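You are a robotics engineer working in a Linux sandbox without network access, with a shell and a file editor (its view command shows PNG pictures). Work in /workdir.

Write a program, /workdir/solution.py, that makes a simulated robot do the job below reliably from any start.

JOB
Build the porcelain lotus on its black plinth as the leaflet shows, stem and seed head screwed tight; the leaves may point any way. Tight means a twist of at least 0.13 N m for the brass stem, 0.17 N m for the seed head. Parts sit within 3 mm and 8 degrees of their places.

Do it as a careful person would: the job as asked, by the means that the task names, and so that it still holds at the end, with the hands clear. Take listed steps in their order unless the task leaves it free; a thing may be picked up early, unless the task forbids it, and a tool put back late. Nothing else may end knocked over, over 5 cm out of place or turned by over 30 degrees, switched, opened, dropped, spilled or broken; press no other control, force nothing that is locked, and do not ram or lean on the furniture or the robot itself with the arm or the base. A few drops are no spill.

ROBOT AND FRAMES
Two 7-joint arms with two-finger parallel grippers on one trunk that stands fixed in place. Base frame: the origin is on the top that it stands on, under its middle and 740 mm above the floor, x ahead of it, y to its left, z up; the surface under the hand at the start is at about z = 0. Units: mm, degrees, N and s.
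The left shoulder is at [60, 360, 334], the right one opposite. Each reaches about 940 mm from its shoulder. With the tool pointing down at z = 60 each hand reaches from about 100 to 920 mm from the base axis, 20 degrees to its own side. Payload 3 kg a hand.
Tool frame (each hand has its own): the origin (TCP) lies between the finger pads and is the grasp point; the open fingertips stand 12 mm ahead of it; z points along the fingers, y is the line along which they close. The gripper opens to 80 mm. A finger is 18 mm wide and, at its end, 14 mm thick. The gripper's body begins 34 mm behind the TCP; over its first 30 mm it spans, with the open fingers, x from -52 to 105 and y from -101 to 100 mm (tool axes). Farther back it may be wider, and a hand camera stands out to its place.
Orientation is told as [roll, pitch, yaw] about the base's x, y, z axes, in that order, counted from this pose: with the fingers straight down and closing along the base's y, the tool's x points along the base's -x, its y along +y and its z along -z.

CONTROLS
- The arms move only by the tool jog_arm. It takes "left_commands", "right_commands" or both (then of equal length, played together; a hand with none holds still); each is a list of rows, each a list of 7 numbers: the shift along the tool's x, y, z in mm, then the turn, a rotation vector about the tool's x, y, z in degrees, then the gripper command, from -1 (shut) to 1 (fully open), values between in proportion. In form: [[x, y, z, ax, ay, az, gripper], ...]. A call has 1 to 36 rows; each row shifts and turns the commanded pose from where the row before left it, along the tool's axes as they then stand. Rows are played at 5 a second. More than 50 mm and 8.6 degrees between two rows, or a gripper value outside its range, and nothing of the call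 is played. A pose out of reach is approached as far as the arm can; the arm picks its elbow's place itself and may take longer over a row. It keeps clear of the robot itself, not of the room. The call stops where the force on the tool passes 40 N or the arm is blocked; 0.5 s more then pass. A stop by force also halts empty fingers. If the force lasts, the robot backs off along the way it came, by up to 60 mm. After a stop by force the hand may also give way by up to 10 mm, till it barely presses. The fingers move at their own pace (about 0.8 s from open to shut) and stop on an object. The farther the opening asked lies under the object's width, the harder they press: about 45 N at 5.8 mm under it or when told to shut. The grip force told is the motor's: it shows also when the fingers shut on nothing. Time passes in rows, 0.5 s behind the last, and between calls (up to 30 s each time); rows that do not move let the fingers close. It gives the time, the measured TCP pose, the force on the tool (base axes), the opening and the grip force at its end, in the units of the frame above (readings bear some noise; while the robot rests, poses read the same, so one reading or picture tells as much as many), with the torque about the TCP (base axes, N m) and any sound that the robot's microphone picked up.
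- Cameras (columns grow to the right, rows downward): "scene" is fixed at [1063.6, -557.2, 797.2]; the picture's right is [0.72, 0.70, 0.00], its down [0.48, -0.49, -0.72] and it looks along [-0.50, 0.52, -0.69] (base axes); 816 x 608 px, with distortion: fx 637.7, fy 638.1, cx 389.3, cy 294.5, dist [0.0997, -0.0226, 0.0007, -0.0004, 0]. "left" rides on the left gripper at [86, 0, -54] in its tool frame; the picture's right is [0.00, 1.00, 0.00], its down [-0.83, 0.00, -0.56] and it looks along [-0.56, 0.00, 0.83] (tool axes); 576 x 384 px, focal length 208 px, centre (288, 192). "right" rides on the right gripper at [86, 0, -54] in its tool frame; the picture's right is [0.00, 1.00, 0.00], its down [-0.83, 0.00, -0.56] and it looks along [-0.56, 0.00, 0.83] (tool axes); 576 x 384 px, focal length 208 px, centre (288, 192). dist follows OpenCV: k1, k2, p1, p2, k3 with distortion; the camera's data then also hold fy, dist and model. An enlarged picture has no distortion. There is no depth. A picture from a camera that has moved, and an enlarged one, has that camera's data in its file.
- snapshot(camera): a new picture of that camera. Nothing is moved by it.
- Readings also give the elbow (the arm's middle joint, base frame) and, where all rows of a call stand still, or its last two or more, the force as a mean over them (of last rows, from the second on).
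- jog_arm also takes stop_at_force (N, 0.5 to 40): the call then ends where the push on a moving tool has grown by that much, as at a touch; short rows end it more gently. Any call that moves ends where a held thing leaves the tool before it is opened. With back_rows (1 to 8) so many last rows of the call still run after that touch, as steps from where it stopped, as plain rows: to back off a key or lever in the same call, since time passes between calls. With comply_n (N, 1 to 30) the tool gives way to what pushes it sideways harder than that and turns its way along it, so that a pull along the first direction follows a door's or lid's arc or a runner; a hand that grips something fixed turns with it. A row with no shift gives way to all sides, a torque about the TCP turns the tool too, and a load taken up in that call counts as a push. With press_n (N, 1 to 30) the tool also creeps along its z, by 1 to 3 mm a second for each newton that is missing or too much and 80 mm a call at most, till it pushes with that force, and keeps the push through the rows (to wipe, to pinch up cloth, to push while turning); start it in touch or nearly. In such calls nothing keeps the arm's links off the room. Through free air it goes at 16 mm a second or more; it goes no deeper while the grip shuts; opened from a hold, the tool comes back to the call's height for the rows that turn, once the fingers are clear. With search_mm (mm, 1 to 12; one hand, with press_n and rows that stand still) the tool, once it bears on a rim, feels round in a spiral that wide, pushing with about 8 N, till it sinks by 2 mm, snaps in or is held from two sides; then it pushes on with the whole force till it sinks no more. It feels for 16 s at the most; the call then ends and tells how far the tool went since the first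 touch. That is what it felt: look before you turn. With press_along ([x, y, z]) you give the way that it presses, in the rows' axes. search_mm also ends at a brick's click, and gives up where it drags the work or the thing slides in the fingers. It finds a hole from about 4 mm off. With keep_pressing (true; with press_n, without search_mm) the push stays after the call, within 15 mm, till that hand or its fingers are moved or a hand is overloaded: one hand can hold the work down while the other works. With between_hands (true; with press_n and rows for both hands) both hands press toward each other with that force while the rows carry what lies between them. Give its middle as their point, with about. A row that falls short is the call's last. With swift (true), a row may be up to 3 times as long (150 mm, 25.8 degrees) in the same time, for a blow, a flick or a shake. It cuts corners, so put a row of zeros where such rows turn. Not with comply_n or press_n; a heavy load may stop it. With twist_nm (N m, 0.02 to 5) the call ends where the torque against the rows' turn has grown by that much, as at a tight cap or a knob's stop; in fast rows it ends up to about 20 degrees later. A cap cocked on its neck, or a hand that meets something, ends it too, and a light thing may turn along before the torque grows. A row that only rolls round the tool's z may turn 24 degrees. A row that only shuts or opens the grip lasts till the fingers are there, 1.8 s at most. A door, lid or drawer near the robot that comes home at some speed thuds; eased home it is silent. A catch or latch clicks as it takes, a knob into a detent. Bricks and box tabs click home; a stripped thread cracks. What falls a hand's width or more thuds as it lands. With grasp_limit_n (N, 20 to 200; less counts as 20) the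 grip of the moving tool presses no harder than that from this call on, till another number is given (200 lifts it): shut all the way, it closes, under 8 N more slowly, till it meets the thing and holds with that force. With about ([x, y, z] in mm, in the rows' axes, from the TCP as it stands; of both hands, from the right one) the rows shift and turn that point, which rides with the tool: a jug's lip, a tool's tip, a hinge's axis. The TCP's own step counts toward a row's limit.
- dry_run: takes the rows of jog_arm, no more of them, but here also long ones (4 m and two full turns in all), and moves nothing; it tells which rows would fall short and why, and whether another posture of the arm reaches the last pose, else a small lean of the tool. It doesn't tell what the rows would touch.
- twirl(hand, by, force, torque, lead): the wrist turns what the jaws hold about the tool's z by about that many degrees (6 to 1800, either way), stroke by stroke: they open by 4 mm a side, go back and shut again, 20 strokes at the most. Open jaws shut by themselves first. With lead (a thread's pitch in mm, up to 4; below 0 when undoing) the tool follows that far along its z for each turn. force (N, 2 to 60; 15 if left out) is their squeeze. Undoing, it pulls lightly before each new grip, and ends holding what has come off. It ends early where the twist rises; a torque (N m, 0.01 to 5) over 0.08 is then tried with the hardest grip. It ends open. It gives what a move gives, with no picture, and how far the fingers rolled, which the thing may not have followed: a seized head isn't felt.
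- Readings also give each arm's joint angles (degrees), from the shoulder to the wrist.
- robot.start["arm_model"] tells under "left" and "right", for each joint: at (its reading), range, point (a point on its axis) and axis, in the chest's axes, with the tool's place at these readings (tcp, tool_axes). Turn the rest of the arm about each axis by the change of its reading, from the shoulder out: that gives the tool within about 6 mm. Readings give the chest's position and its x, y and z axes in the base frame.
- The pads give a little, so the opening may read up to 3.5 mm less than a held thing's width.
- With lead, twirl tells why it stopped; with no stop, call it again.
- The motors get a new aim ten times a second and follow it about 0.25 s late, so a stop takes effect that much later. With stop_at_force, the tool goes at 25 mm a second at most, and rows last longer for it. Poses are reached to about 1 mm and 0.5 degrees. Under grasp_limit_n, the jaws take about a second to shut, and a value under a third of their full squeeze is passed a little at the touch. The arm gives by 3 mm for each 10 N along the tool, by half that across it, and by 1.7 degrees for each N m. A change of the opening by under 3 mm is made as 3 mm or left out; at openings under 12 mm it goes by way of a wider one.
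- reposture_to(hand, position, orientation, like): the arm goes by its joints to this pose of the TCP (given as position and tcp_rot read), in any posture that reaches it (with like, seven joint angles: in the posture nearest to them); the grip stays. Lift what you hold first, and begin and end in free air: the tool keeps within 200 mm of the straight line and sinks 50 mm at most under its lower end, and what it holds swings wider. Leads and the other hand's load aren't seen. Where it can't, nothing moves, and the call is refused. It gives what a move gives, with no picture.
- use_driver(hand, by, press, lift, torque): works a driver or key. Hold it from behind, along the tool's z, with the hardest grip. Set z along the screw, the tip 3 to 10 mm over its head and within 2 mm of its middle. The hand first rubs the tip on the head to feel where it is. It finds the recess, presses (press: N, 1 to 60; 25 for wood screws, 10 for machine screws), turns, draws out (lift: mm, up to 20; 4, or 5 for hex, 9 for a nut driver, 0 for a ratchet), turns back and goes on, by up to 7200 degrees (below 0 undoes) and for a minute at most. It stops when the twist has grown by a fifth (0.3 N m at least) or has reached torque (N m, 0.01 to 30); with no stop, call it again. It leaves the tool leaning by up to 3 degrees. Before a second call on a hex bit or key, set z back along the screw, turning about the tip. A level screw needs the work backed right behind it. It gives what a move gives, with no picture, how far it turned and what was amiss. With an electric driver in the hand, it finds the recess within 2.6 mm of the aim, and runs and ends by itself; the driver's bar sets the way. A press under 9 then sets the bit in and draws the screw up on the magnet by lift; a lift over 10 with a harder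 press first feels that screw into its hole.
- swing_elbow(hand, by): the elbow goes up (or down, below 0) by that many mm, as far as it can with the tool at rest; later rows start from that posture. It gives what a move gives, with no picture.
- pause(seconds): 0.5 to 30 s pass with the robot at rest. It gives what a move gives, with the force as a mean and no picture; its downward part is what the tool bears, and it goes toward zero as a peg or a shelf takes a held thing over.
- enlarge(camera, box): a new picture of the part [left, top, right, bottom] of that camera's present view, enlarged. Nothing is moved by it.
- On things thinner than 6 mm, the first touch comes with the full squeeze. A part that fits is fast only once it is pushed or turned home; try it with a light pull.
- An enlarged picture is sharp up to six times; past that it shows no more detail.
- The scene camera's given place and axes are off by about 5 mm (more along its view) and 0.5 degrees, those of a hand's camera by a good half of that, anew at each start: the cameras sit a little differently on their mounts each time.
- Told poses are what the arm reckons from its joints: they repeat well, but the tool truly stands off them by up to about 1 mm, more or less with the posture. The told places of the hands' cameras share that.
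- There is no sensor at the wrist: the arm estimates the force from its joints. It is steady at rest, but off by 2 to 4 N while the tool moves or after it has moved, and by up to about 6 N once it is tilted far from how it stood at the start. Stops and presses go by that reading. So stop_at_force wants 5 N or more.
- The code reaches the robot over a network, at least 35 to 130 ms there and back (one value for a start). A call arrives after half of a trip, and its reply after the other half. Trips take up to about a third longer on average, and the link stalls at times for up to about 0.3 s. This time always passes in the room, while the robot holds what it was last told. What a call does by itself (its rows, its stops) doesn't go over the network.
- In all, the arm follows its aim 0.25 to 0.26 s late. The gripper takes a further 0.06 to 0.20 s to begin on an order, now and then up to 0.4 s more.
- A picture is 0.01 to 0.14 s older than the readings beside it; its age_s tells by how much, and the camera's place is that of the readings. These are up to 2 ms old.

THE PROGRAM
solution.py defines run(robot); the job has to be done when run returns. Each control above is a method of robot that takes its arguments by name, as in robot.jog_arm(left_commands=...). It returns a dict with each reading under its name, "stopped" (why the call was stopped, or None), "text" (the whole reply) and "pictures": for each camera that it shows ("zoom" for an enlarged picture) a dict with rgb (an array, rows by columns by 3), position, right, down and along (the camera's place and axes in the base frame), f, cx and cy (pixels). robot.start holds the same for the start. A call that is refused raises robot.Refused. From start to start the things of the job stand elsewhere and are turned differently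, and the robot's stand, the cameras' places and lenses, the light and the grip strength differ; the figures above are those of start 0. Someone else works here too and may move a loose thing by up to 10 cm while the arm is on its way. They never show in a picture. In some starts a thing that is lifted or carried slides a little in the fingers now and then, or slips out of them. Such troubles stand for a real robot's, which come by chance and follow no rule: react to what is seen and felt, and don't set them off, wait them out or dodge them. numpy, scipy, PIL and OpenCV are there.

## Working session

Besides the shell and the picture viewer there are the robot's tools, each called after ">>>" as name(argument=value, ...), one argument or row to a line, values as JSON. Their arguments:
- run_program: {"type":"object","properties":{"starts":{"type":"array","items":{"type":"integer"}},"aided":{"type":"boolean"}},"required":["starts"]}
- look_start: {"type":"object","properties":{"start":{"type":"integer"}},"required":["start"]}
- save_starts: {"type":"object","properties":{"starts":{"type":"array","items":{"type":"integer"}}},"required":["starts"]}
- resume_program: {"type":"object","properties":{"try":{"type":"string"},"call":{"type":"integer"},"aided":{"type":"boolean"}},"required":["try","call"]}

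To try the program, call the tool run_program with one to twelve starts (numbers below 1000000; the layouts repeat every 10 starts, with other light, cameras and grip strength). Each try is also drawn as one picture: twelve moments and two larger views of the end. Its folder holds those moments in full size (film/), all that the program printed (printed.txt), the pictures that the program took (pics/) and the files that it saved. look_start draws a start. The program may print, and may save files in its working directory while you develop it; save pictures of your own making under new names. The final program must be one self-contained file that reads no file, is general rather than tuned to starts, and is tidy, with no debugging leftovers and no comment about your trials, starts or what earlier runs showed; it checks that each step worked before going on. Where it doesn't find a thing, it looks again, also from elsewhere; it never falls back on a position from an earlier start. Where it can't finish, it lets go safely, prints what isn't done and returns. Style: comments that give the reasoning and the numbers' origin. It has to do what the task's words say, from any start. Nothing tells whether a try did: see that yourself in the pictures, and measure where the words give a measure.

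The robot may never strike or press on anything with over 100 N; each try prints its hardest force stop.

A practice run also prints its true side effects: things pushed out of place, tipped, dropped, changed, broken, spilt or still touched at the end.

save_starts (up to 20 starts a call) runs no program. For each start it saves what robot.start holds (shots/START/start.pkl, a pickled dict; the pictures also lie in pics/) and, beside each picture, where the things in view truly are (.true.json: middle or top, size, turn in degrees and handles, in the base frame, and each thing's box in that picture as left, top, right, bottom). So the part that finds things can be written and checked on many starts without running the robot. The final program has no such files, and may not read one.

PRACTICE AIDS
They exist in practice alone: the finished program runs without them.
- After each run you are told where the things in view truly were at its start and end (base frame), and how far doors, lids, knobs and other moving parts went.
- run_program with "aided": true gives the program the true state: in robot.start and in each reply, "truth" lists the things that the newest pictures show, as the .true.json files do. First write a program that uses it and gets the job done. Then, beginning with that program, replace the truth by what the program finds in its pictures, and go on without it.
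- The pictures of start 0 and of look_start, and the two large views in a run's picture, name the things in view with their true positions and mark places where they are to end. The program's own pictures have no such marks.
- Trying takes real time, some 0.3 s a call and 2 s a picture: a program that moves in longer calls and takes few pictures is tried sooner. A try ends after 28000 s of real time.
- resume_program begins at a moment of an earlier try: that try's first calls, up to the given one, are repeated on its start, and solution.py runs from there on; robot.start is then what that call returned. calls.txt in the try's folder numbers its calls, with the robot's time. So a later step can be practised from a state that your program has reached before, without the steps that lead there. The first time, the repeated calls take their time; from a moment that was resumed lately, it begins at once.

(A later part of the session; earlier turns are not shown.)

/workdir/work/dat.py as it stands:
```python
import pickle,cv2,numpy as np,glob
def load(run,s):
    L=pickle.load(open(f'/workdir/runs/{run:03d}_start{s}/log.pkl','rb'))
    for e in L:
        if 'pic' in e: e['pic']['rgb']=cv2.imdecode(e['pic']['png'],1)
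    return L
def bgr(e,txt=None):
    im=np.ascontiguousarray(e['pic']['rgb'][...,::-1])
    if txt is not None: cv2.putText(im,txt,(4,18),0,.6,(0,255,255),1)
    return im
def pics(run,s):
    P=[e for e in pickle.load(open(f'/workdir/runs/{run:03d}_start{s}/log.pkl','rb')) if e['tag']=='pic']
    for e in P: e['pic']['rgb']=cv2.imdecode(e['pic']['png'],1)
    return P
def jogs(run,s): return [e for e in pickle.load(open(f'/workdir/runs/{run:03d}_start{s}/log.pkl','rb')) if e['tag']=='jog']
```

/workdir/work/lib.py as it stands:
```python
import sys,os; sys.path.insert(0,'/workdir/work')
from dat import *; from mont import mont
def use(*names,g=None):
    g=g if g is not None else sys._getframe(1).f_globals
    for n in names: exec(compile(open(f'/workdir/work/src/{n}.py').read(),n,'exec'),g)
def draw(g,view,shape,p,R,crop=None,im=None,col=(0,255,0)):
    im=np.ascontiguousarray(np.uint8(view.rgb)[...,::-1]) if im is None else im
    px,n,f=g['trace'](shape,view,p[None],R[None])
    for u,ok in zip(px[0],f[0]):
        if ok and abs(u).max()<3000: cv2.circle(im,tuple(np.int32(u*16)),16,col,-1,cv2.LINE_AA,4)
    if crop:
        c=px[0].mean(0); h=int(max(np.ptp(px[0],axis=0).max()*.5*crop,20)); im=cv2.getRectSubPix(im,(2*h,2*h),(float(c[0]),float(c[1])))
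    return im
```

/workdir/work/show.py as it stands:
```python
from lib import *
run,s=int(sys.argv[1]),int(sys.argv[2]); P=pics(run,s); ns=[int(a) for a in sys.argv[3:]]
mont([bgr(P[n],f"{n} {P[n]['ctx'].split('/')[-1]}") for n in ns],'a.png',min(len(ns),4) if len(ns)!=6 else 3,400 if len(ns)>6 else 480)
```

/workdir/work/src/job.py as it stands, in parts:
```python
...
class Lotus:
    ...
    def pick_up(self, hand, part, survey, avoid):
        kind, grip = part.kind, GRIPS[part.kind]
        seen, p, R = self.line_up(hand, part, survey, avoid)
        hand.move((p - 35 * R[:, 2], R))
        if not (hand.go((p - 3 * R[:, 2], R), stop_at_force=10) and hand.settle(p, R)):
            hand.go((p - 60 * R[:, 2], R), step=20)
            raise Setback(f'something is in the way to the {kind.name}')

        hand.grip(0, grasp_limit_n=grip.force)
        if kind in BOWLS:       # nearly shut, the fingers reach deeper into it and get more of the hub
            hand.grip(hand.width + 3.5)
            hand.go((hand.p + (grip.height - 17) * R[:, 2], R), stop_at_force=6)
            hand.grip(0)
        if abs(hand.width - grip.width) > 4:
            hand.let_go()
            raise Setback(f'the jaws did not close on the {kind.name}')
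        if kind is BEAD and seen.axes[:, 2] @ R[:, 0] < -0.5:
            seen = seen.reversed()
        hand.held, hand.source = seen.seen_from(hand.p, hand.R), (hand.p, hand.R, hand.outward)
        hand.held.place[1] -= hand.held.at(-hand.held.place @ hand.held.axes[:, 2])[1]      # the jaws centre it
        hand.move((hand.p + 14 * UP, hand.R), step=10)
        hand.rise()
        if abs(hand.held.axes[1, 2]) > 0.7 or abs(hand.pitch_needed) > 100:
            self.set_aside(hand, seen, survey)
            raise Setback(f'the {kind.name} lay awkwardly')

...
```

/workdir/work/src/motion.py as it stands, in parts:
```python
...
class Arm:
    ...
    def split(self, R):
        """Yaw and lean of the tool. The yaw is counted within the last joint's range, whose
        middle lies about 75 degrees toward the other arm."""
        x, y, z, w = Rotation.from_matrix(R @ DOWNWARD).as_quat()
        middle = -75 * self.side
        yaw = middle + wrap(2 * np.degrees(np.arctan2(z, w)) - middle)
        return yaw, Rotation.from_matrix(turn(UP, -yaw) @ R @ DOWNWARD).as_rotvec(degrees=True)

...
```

```bash
cd /workdir; for s in 2010 2011 2013 2015 2017 2018; do echo "== $s"; grep -E "CYCLE|Traceback|Error" runs/025_start$s/log.txt | sed -e 's/ est tilt/ e/; s/something is in the way to the/WAY/g; s/the  is no longer where it was/GONE/g; s/the  lay awkwardly/ASIDE/g; s/CYCLE//; s/TRUE//' | awk '!/ 0 +\[.*tilt (0|180) e 0 \| OK/' | cut -c1-220; grep -c UNWIND runs/025_start$s/log.txt; done; grep -n "passed its\|force on the tool passed" runs/025_start2015/log.txt | cut -c1-220 | head
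```

```text
== 2010
[ 156.2]  widest ring 1  [371.0, 353.0, 32.0] yaw -42.0 tilt 0 e 0 | the  slipped out | OK pitch -2 dtilt 2 err [ 0.3 -0.6 -0.1]
[ 368.0]  seed head FAILED  [381.0, 58.0, 12.0] yaw 74.0 tilt 71 e 71 | ASIDE | ASIDE | ASIDE | ASIDE | GONE | ASIDE
[ 389.5]  bead 0  [616.0, -194.0, 19.0] yaw -69.0 tilt 90 e 90 | OK pitch 90 dtilt -0 err [0.7 0.2 0.3]
[ 452.4]  widest ring 1  [471.0, 427.0, 27.0] yaw -49.0 tilt 15 e 14 | the  slipped out | OK pitch -3 dtilt 2 err [-0.9 -1.2  0.7]
[ 512.4]  bead 1  [385.0, -314.0, 19.0] yaw 44.0 tilt 90 e 90 | GONE | OK pitch 90 dtilt 0 err [ 0.5 -0.7 -0.2]
[ 548.8]  widest ring 0  [364.0, 450.0, 23.0] yaw -177.0 tilt 6 e 5 | OK pitch 0 dtilt -0 err [-0.3 -0.4 -0.4]
[ 643.7]  bead 2  [364.0, -341.0, 19.0] yaw 24.0 tilt 90 e 90 | GONE | ASIDE | OK pitch 90 dtilt 0 err [-0.3  1.5 -0.7]
[ 824.7]  widest ring 4  [351.0, 371.0, 29.0] yaw 55.0 tilt 21 e 21 | WAY  | the  cannot be made out in the han | the  cannot be made out in the han | the left arm is at its limits | OK pitch 12 dtilt -1 err [ 1.7  0.  -
4
== 2011
[ 174.3]  seed head 0  [389.0, 133.0, 13.0] yaw 90.0 tilt 90 e 90 | OK pitch -50 dtilt -0 err [-0.3  0.4 -0.4] | threaded
[ 245.2]  bead FAILED  [417.0, -436.0, 9.0] yaw -42.0 tilt 90 | no  is to be seen
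[ 267.0]  smallest ring 0  [687.0, 311.0, 18.0] yaw 61.0 tilt 30 e 29 | OK pitch 22 dtilt -1 err [-1.2  0.1  0.9]
[ 346.3]  seed head 1  [540.0, 155.0, 14.0] yaw -74.0 tilt 90 e 90 | ASIDE | OK pitch -50 dtilt 0 err [ 0.3 -0.5 -0.3] | threaded
[ 383.0]  smallest ring 0  [394.0, 168.0, 16.0] yaw 177.0 tilt 21 e 22 | OK pitch 1 dtilt 1 err [-0.6  0.9  1.2]
[ 550.2]  seed head 4  [277.0, 347.0, 13.0] yaw -149.0 tilt 90 e 90 | ASIDE | ASIDE | ASIDE | ASIDE | OK pitch -51 dtilt 1 err [-0.4 -0.   0.2] | threaded
[ 661.2]  seed head 1  [368.0, 246.0, 23.0] yaw -41.0 tilt 90 e 90 | the  slipped out | OK pitch 67 dtilt -1 err [-1.4 -0.5  1.1] | threaded
[ 772.4]  seed head 1  [516.0, 434.0, 13.0] yaw -104.0 tilt 90 e 90 | ASIDE | OK pitch 67 dtilt -0 err [-0.2 -0.   1.5] | threaded
[ 806.1]  smallest ring 0  [523.0, 164.0, 18.0] yaw -10.0 tilt 29 e 28 | OK pitch 17 dtilt -3 err [-1.2 -2.2  2.3]
3
== 2013
[ 124.7]  narrow ring 0  [568.0, 432.0, 17.0] yaw 72.0 tilt 6 e 6 | OK pitch 1 dtilt -1 err [ 0.  -0.1  0.5]
[ 276.3]  seed head 3  [521.0, 352.0, 23.0] yaw 68.0 tilt 180 e 180 | ASIDE | ASIDE | ASIDE | OK pitch -50 dtilt -0 err [ 0.5 -0.1  0. ] | threaded
[ 348.9]  narrow ring 0  [645.0, 418.0, 20.0] yaw 149.0 tilt 19 e 17 | OK pitch -5 dtilt 1 err [-1.3 -0.3  1.3]
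[ 397.4]  seed head 0  [257.0, 397.0, 13.0] yaw 98.0 tilt 90 e 90 | OK pitch -50 dtilt -0 err [ 0.4 -0.2 -0.5] | threaded
[ 478.2]  bead 1  [558.0, -154.0, 9.0] yaw 53.0 tilt 90 e 90 | ASIDE | OK pitch 91 dtilt 0 err [ 0.2 -0.4  1.1]
[ 518.2]  narrow ring 0  [395.0, 149.0, 22.0] yaw -6.0 tilt 25 e 23 | OK pitch -2 dtilt -1 err [-0.5  0.6  0.4]
[ 607.3]  seed head 1  [589.0, 423.0, 13.0] yaw -172.0 tilt 180 e 180 | ASIDE | OK pitch 68 dtilt 0 err [0.2 0.3 1.6] | threaded
[ 780.5]  bead FAILED  [476.0, -167.0, 9.0] yaw -143.0 tilt 90 e 90 | GONE | WAY  | the jaws did not close on the  | WAY  | WAY  | the right arm is at its limits
5
== 2015
[ 228.4]  bead FAILED  [300.0, -354.0, 9.0] yaw 99.0 tilt 0 e 0 | GONE | no  is to be seen
[ 248.7]  sepal ring 0  [549.0, -442.0, 10.0] yaw -93.0 tilt 14 e 15 | OK pitch -2 dtilt 0 err [ -1.5   0.1 232.3]
[ 408.3]  seed head FAILED  [286.0, 278.0, 41.0] yaw 66.0 tilt 44 e 180 | the left hand did not get through: | the left hand did not get through: | WAY  | WAY  | WAY  | WAY 
[ 425.3]  sepal ring 0  [549.0, -442.0, 10.0] yaw -93.0 tilt 14 e 26 | OK pitch 2 dtilt 10 err [109.8 224.9 233.5]
[ 462.9]  sepal ring 0  [549.0, -442.0, 10.0] yaw -93.0 tilt 14 e 10 | OK pitch 0 dtilt -4 err [-176.    -2.4  233.3]
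[ 494.0]  sepal ring 0  [549.0, -442.0, 10.0] yaw -93.0 tilt 14 e 17 | OK pitch -1 dtilt 3 err [108.9 271.8 234.1]
[ 534.1]  sepal ring 0  [549.0, -442.0, 10.0] yaw -93.0 tilt 14 e 24 | OK pitch 1 dtilt 10 err [-171.3  261.4  234.2]
[ 566.4]  sepal ring 0  [549.0, -442.0, 10.0] yaw -93.0 tilt 14 e 0 | OK pitch -2 dtilt -12 err [104.3 234.7 233.6]
[ 598.4]  sepal ring 0  [549.0, -442.0, 10.0] yaw -93.0 tilt 14 e 0 | OK pitch -0 dtilt -14 err [-158.6   41.1  232.7]
[ 630.4]  sepal ring 0  [549.0, -442.0, 10.0] yaw -93.0 tilt 14 e 19 | OK pitch -2 dtilt 5 err [-167.     7.7  233.5]
[ 661.6]  sepal ring 0  [549.0, -442.0, 10.0] yaw -93.0 tilt 14 e 23 | OK pitch 17 dtilt 8 err [ 46.7 265.8 231.9]
[ 696.0]  sepal ring 0  [549.0, -442.0, 10.0] yaw -93.0 tilt 14 e 0 | OK pitch 18 dtilt -12 err [-235.6  -36.1  231.2]
[ 729.1]  sepal ring 0  [549.0, -442.0, 10.0] yaw -93.0 tilt 14 e 20 | OK pitch -1 dtilt 6 err [-85.1 272.6 234.1]
[ 761.1]  sepal ring 0  [549.0, -442.0, 10.0] yaw -93.0 tilt 14 e 22 | OK pitch -2 dtilt 9 err [112.5 230.1 232.1]
[ 786.5]  sepal ring 0  [549.0, -442.0, 10.0] yaw -93.0 tilt 14 e 6 | OK pitch 2 dtilt -8 err [-43.  139.8 234.1]
[ 817.3]  sepal ring 0  [549.0, -442.0, 10.0] yaw -93.0 tilt 14 e 0 | OK pitch -0 dtilt -14 err [-185.2   93.3  231.7]
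1
== 2017
[ 134.9]  bead 1  [403.0, -445.0, 9.0] yaw -5.0 tilt 90 e 90 | the jaws did not close on the  | OK pitch 90 dtilt -0 err [0.5 0.2 1.5]
[ 172.6]  widest ring 0  [417.0, 433.0, 24.0] yaw 164.0 tilt 9 e 7 | OK pitch -2 dtilt -1 err [-1.4 -0.3 -0.3]
[ 240.7]  bead 0  [561.0, -149.0, 9.0] yaw -32.0 tilt 90 e 90 | OK pitch 90 dtilt 0 err [  1.1   0.1 242.2]
[ 276.2]  widest ring 0  [394.0, 412.0, 28.0] yaw -168.0 tilt 21 e 19 | OK pitch -2 dtilt -2 err [ -1.5  -1.5 228.1]
[ 484.8]  seed head 5  [286.0, 338.0, 45.0] yaw 18.0 tilt 44 e 180 | ASIDE | ASIDE | ASIDE | ASIDE | ASIDE | OK pitch -51 dtilt 0 err [ 0.5  0.6 -0.9] | threaded
[ 521.3]  bead 0  [589.0, -185.0, 19.0] yaw -10.0 tilt 91 e 90 | OK pitch 90 dtilt -0 err [0.7 0.6 0.7]
[ 560.1]  widest ring 0  [443.0, 429.0, 25.0] yaw 43.0 tilt 11 e 9 | OK pitch -2 dtilt -1 err [-0.9 -0.5 -0.8]
[ 612.1]  seed head 0  [314.0, 445.0, 13.0] yaw 71.0 tilt 90 e 90 | OK pitch -48 dtilt -2 err [ 0.4 -0.7 -1.2] | threaded
[ 649.7]  bead 0  [560.0, -449.0, 9.0] yaw 146.0 tilt 90 e 90 | OK pitch 90 dtilt 0 err [1.2 0.4 1. ]
[ 772.9]  seed head 1  [403.0, 208.0, 23.0] yaw 104.0 tilt 90 e 90 | ASIDE | OK pitch 67 dtilt -1 err [-0.9 -0.6  0.7] | threaded
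[ 811.6]  bead 0  [538.0, -231.0, 19.0] yaw 18.0 tilt 90 e 90 | OK pitch 90 dtilt 0 err [ 0.3 -0.   1.3]
3
== 2018
[  99.0]  bead 0  [424.0, -434.0, 9.0] yaw 176.0 tilt 90 e 90 | OK pitch 90 dtilt 0 err [0.7 0.9 1.3]
[ 322.5]  seed head 4  [506.0, 112.0, 12.0] yaw 13.0 tilt 71 e 71 | ASIDE | ASIDE | GONE | GONE | OK pitch 69 dtilt 1 err [-0.4 -0.2  1.7] | threaded
[ 362.8]  bead 0  [355.0, -468.0, 9.0] yaw 119.0 tilt 90 e 90 | OK pitch 90 dtilt 0 err [1.  0.7 0.5]
[ 396.8]  smallest ring 0  [465.0, 152.0, 16.0] yaw 37.0 tilt 25 e 25 | OK pitch 19 dtilt -0 err [-0.1  0.8 -0.8]
[ 535.3]  seed head 0  [582.0, 323.0, 22.0] yaw -31.0 tilt 71 e 71 | OK pitch 65 dtilt 2 err [-0.2 -1.1  0.9] | threaded
[ 573.7]  bead 0  [433.0, -128.0, 9.0] yaw -9.0 tilt 90 e 90 | OK pitch 90 dtilt -0 err [0.9 1.6 0.7]
[ 681.0]  seed head 0  [550.0, 399.0, 22.0] yaw -4.0 tilt 71 e 71 | OK pitch -30 dtilt -1 err [-0.5 -0.1  2. ] | threaded
[ 849.8]  bead 4  [591.0, -167.0, 9.0] yaw -24.0 tilt 90 e 90 | WAY  | ASIDE | WAY  | ASIDE | OK pitch 90 dtilt -0 err [1.5 1.9 0.4]
0
93:[ 277.0]    jog line_up left stopped in row 5 (left hand): the force on the tool passed i [] [] [310.1, 272.5, 132.9] [-1.4, -2.8, 1.4] 40.3
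94:[ 277.0] SETBACK in line_up the left hand did not get through: stopped in row 5 (left hand): the force on the tool passed its limit at 63 N (the readings are from after the stop); the commanded pose is now the measure
100:[ 297.8]    jog line_up left stopped in row 5 (left hand): the force on the tool passed i [] [] [308.7, 272.3, 130.2] [-0.5, -2.9, 1.4] 40.0
101:[ 297.8] SETBACK in line_up the left hand did not get through: stopped in row 5 (left hand): the force on the tool passed its limit at 107 N (the readings are from after the stop); the commanded pose is now the measu
```

```bash
cd /workdir/work; cat > st_force.py <<'EOF'
import sys,re; from dat import *
run=int(sys.argv[1])
for s in map(int,sys.argv[2:]):
    for e in jogs(run,s):
        st=e['r']['stopped'] or ''
        if st and ('stop_at_force' not in e['opts'] or 'blocked' in st):
            h=e['hand']; print(s,f"{e['clock']:.1f}",e['ctx'],h,e['r'][h+'_position'],e['r'][h+'_tcp_rot'],e['opts'] or '',st[:150])
EOF
python3 st_force.py 25 2010 2011 2013 2015 2016 2017 2018 86 | cut -c1-260; tail -12 ../runs/025_start2016/log.txt | cut -c1-220
```

```text
2010 129.3 pick_up left [369.6, 352.8, 208.1] [0.0, 0.1, 0.2]  stopped in row 5 (left hand): the held thing left the tool; the commanded pose is now the measured one
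2010 181.9 line_up left [346.2, 63.4, 89.2] [-0.1, 45.1, 169.7]  stopped in row 6 (left hand): the arm was blocked; the commanded pose is now the measured one
2010 182.8 line_up left [346.6, 63.4, 74.8] [-0.1, 45.1, 169.7]  stopped in row 2 (left hand): the arm was blocked (hand on something outside); the commanded pose is now the measured one
2010 424.9 pick_up left [468.9, 426.5, 142.1] [-13.8, 0.4, 0.0]  stopped in row 4 (left hand): the held thing left the tool; the commanded pose is now the measured one
2010 675.7 pick_up left [352.3, 372.9, 65.5] [2.8, -1.2, -170.6] {'stop_at_force': 10} stopped in row 1 (left hand): the arm was blocked (arm near the robot's body); the commanded pose is now the measured one
2011 616.0 pick_up left [375.3, 252.9, 51.3] [0.5, 40.1, 47.6]  stopped in row 1 (left hand): the held thing left the tool; the commanded pose is now the measured one
2013 698.1 pick_up right [477.1, -169.1, 32.6] [-0.2, 44.7, -53.7] {'grasp_limit_n': 200} stopped in row 1 (right hand): the force on the tool passed its limit at 40 N (the readings are from after the stop); the commanded pose is now the me
2015 277.0 line_up left [310.1, 272.5, 132.9] [-0.1, 45.5, -119.5]  stopped in row 5 (left hand): the force on the tool passed its limit at 63 N (the readings are from after the stop); the commanded pose is now the mea
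2015 297.8 line_up left [308.7, 272.3, 130.2] [-0.2, 45.5, -119.6]  stopped in row 5 (left hand): the force on the tool passed its limit at 107 N (the readings are from after the stop); the commanded pose is now the me
2015 318.0 line_up left [309.9, 272.2, 115.3] [0.0, 45.1, -119.6]  stopped in row 5 (left hand): the arm was blocked; the commanded pose is now the measured one
2015 571.8  right [394.3, -394.6, 54.3] [0.2, -2.4, -56.7]  stopped in row 6 (right hand): the held thing left the tool; the commanded pose is now the measured one
2015 763.6  right [491.6, -303.3, 255.4] [-3.1, 8.7, -57.4]  stopped in row 6 (right hand): the held thing left the tool; the commanded pose is now the measured one
2017 107.0 pick_up right [403.9, -444.8, 12.5] [0.1, 0.0, 84.7] {'grasp_limit_n': 200} stopped in row 1 (right hand): the force on the tool passed its limit at 40 N (the readings are from after the stop); the commanded pose is now the me
2018 783.2 pick_up right [463.7, -240.8, 22.5] [0.1, -0.2, 157.8]  stopped in row 1 (right hand): the force on the tool passed its limit at 40 N (the readings are from after the stop); the commanded pose is now the me
[  40.1]   #12 recognise stem at [ 414.   -205.01   90.  ] 0.29 stem [ 400.93 -189.06    0.  ] ax [-0.  -0.  57.3] yaw -0.0 TRUE [395.0, -180.0, 101.0] yaw 180.0 tilt 0
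[  46.5]   #14 recognise stem at [ 628.   -605.01   12.  ] 0.25 stem [ 692.39 -605.95    6.07] ax [-56.89   0.54   6.79] yaw -0.5 TRUE [395.0, -180.0, 101.0] yaw 180.0 tilt 0
[  52.3]   #16 recognise stem at [ 332.   -703.01   12.  ] 0.35 stem [ 249.03 -694.45  -14.12] ax [55.61 -3.34 13.4 ] yaw -3.0 TRUE [395.0, -180.0, 101.0] yaw 180.0 tilt 0
[  63.8]   #18 recognise stem at [232.   749.79  12.  ] 0.22 stem [226.54 671.88  22.  ] ax [ 3.31 57.14 -2.6 ] yaw -3.4 TRUE [395.0, -180.0, 101.0] yaw 180.0 tilt 0
[  69.5]   #20 recognise stem at [562.   747.79  90.  ] 0.26 stem [566.63 748.11   0.  ] ax [-0.  -0.  57.3] yaw -0.0 TRUE [395.0, -180.0, 101.0] yaw 180.0 tilt 0
[  75.1]   #22 recognise stem at [454.   709.79  90.  ] 0.14 stem [469.52 726.08   0.  ] ax [-0.   0.  57.3] yaw -0.0 TRUE [395.0, -180.0, 101.0] yaw 180.0 tilt 0
[  79.7]   #24 recognise stem at [386.   655.79  12.  ] 0.47 stem [307.46 662.27   1.95] ax [57.23  0.84 -2.6 ] yaw 0.8 TRUE [395.0, -180.0, 101.0] yaw 180.0 tilt 0
[  79.7]   grasp left [387.55 663.45   2.31] -179 [-0.  -2.6 -0. ] out [0. 0. 0.]
[  89.4]   #25 line_up 0.40 stem [303.89 658.37   1.95] ax [57.23  1.08 -2.6 ] yaw 1.1 TRUE [395.0, -180.0, 101.0] yaw 180.0 tilt 0
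[  92.8]    jog pick_up left stopped in row 1 (left hand): the force on the tool changed  [] [] [384.3, 660.5, 12.7] [0.7, -1.5, -0.6] 29.8
[  94.1] SETBACK in pick_up something is in the way to the stem
[ 103.9] END
```

```bash
cd /workdir/work; grep -v fit_plinth ../runs/025_start2016/log.txt | head -12 | cut -c1-200; python3 - <<'EOF'
from lib import *
P=pics(25,2016)
print([(e['n'],e['ctx'].split('/')[-1],e['hand'][0]) for e in P[:14]])
EOF
python3 show.py 25 2016 2 5 6 11 12 24
```

```text
[   1.4] mount right [ 0.9  -0.77 -1.75 -0.   -0.   -0.39]
[   3.5] mount left [-0.61 -1.17 -0.07 -0.   -0.   -0.04]
[  13.3]   #6 recognise stem at [ 378.   -157.01   90.  ] 0.29 stem [ 391.17 -174.14   10.  ] ax [ 0.  -0.  57.3] yaw 0.0 TRUE [395.0, -180.0, 101.0] yaw 180.0 tilt 0
[  19.7]   #8 recognise stem at [ 548.   -605.01   12.  ] 0.30 stem [ 470.56 -604.66    5.48] ax [57.1  -4.02 -2.6 ] yaw -4.1 TRUE [395.0, -180.0, 101.0] yaw 180.0 tilt 0
[  30.0]   #10 recognise stem at [322.   655.79  12.  ] 0.36 stem [256.8  656.38  25.3 ] ax [56.46  3.24 -9.18] yaw 3.6 TRUE [395.0, -180.0, 101.0] yaw 180.0 tilt 0
[  40.1]   #12 recognise stem at [ 414.   -205.01   90.  ] 0.29 stem [ 400.93 -189.06    0.  ] ax [-0.  -0.  57.3] yaw -0.0 TRUE [395.0, -180.0, 101.0] yaw 180.0 tilt 0
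[  46.5]   #14 recognise stem at [ 628.   -605.01   12.  ] 0.25 stem [ 692.39 -605.95    6.07] ax [-56.89   0.54   6.79] yaw -0.5 TRUE [395.0, -180.0, 101.0] yaw 180.0 tilt 0
[  52.3]   #16 recognise stem at [ 332.   -703.01   12.  ] 0.35 stem [ 249.03 -694.45  -14.12] ax [55.61 -3.34 13.4 ] yaw -3.0 TRUE [395.0, -180.0, 101.0] yaw 180.0 tilt 0
[  63.8]   #18 recognise stem at [232.   749.79  12.  ] 0.22 stem [226.54 671.88  22.  ] ax [ 3.31 57.14 -2.6 ] yaw -3.4 TRUE [395.0, -180.0, 101.0] yaw 180.0 tilt 0
[  69.5]   #20 recognise stem at [562.   747.79  90.  ] 0.26 stem [566.63 748.11   0.  ] ax [-0.  -0.  57.3] yaw -0.0 TRUE [395.0, -180.0, 101.0] yaw 180.0 tilt 0
[  75.1]   #22 recognise stem at [454.   709.79  90.  ] 0.14 stem [469.52 726.08   0.  ] ax [-0.   0.  57.3] yaw -0.0 TRUE [395.0, -180.0, 101.0] yaw 180.0 tilt 0
[  79.7]   #24 recognise stem at [386.   655.79  12.  ] 0.47 stem [307.46 662.27   1.95] ax [57.23  0.84 -2.6 ] yaw 0.8 TRUE [395.0, -180.0, 101.0] yaw 180.0 tilt 0
[(0, 'calibrate', 'r'), (1, 'calibrate', 'l'), (2, 'survey', 'r'), (3, 'survey', 'l'), (4, 'find_plinth', 'r'), (5, 'find', 'r'), (6, 'find', 'r'), (7, 'find', 'r'), (8, 'find', 'r'), (9, 'find', 'l'), (10, 'find', 'l'), (11, 'find', 'r'), (12, 'find', 'r'), (13, 'find', 'r')]
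```

View /workdir/work/a.png

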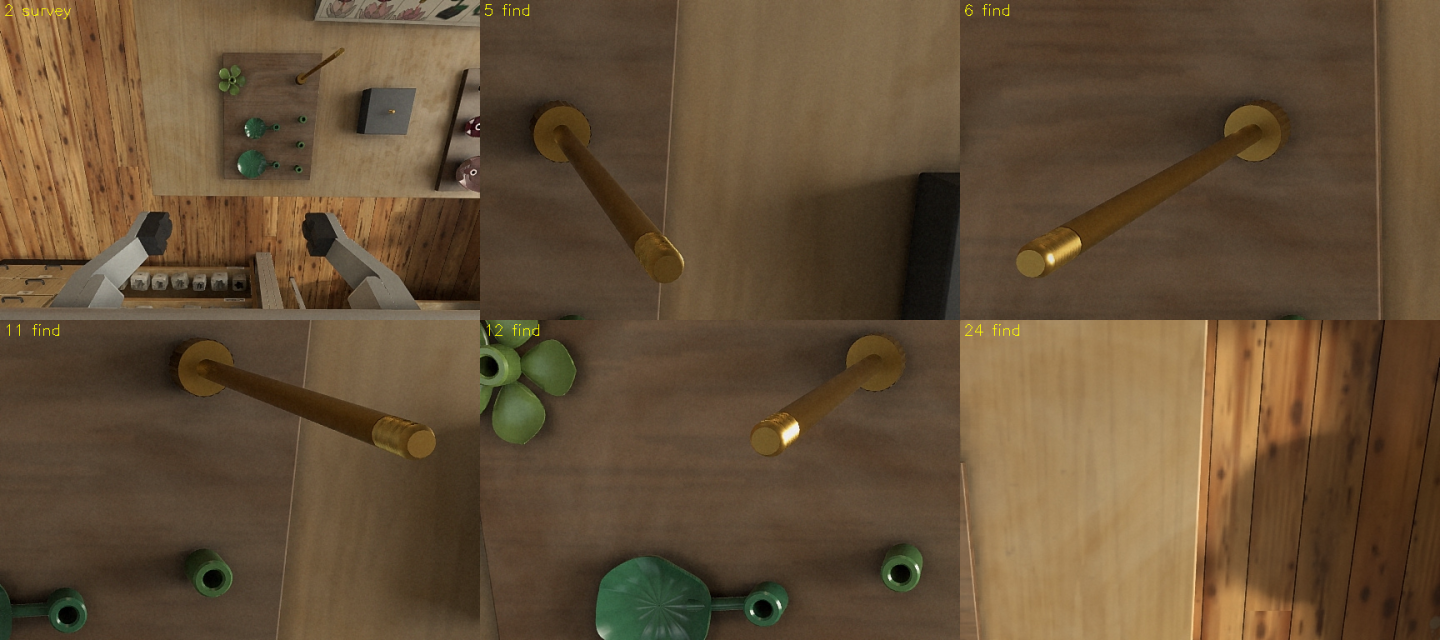

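```bash
cd /workdir/work; wc -l src/*.py; cat src/motion.py
```

```text
    97 src/data1.py
    97 src/dev.py
   193 src/hand.py
   562 src/job.py
   114 src/motion.py
   424 src/parts.py
   162 src/vision.py
    18 src/x_dry.py
    54 src/x_sab.py
   102 src/x_shuf.py
    42 src/x_torque.py
  1865 total
import time
from dataclasses import dataclass
from itertools import product

import numpy as np
import cv2
from scipy.spatial.transform import Rotation

UP = np.array([0.0, 0.0, 1.0])
DOWNWARD = np.diag([-1.0, 1.0, -1.0])       # the tool's axes at roll = pitch = yaw = 0


def turn(axis, degrees):
    return Rotation.from_rotvec(np.radians(degrees) * np.asarray(axis, float)).as_matrix()


def heading(degrees):
    """The level unit vector at this angle from the base's x."""
    return np.array([np.cos(np.radians(degrees)), np.sin(np.radians(degrees)), 0.0])


def wrap(angle, period=360.0):
    return (angle + period / 2) % period - period / 2


def righting(a, b):
    """The least rotation that turns direction a into direction b."""
    axis = np.cross(a, b)
    return turn(axis / (np.linalg.norm(axis) + 1e-12), np.degrees(np.arctan2(np.linalg.norm(axis), a @ b)))


def attitude(yaw, pitch=0.0):
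    """Tool axes. With pitch > 0 the hand comes in from heading(yaw), camera on top."""
    return turn(UP, yaw) @ turn([0, 1, 0], pitch) @ DOWNWARD


class Arm:
    def __init__(self, robot, name):
        self.robot, self.name = robot, name
        self.side = 1 if name == 'left' else -1
        self.shoulder = np.array([60, 360 * self.side, 334])
        self.opening = 80.0
        self.read(robot.start)
        self.easy_joints = self.joints

    def read(self, reply):
        self.reply = reply
        self.p = np.array(reply[self.name + '_position'], float)
        self.R = Rotation.from_euler('xyz', reply[self.name + '_tcp_rot'], degrees=True).as_matrix() @ DOWNWARD
        self.width, self.joints = reply[self.name + '_width'], list(reply[self.name + '_joint angles'])

    def wrists(self, places, R):
        """The wrist's centre lies 207 mm behind the TCP and 88 mm from the tool's axis, toward the shoulder."""
        behind = places - 207 * R[:, 2]
        across = (self.shoulder - behind) @ R[:, :2] @ R[:, :2].T
        return behind + 88 * across / np.linalg.norm(across, axis=-1, keepdims=True)

    def commands(self, rows):
        return {self.name + '_commands': [[float(v) for v in (*row, self.opening / 40 - 1)] for row in rows]}

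    def play(self, rows, **options):
        """Plays rows of shift and turn; tells whether all of them ran."""
        for i in range(0, len(rows), 36):
            self.read(self.robot.jog_arm(**self.commands(rows[i:i + 36]), **options))
            if self.reply['stopped']:
                return False
        return True

    def split(self, R):
        """Yaw and lean of the tool. The yaw is counted within the last joint's range, whose
        middle lies about 75 degrees toward the other arm."""
        x, y, z, w = Rotation.from_matrix(R @ DOWNWARD).as_quat()
        middle = -75 * self.side
        yaw = middle + wrap(2 * np.degrees(np.arctan2(z, w)) - middle)
        return yaw, Rotation.from_matrix(turn(UP, -yaw) @ R @ DOWNWARD).as_rotvec(degrees=True)

    def rows(self, poses, step, swing):
        """Straight lines through the poses (position, axes), at most `step` mm and `swing` degrees a row."""
        rows, p, R = [], self.p, self.R
        for goal_p, goal_R in poses:
            start, (yaw0, lean0), (yaw1, lean1) = p, self.split(R), self.split(goal_R)
            veer = abs(np.cross(lean0, lean1)[2]) * np.pi / 360     # a lean that changes its way adds to the yaw
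            angle = np.hypot(abs(yaw1 - yaw0) + veer, np.linalg.norm(lean1 - lean0))
            count = int(max(np.linalg.norm(goal_p - start) / step, angle / swing)) + 1
            for f in np.arange(1, count + 1) / count:
                next_p = start + f * (goal_p - start)
                next_R = turn(UP, yaw0 + f * (yaw1 - yaw0)) @ turn(lean0 + f * (lean1 - lean0), 1) @ DOWNWARD
                rows.append([*(R.T @ (next_p - p)), *Rotation.from_matrix(R.T @ next_R).as_rotvec(degrees=True)])
                p, R = next_p, next_R
        return rows

    def go(self, *poses, step=45.0, **options):
        return self.play(self.rows(poses, step, 8), **options)

    def reaches(self, *poses):
        return 'every row is in reach' in self.robot.dry_run(**self.commands(self.rows(poses, 120, 24)))['text']

    def settle(self, p, R):
        """A long move ends about 1 mm off; short ones take most of that away."""
        for _ in range(3):
            if not self.go((p, R)):
                return False
            if np.linalg.norm(self.p - p) < 0.45:
                break
        return True

    def grip(self, opening, **options):
        self.opening = float(np.clip(opening, 0, 80))
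        self.play([[0] * 6], **options)

    def roll(self, degrees, advance=0.0):
        """Turns about the tool's z (clockwise from above) while advancing along it."""
        count = int(abs(degrees) / 23.5) + 1
        return self.play([[0, 0, advance / count, 0, 0, degrees / count]] * count)
```

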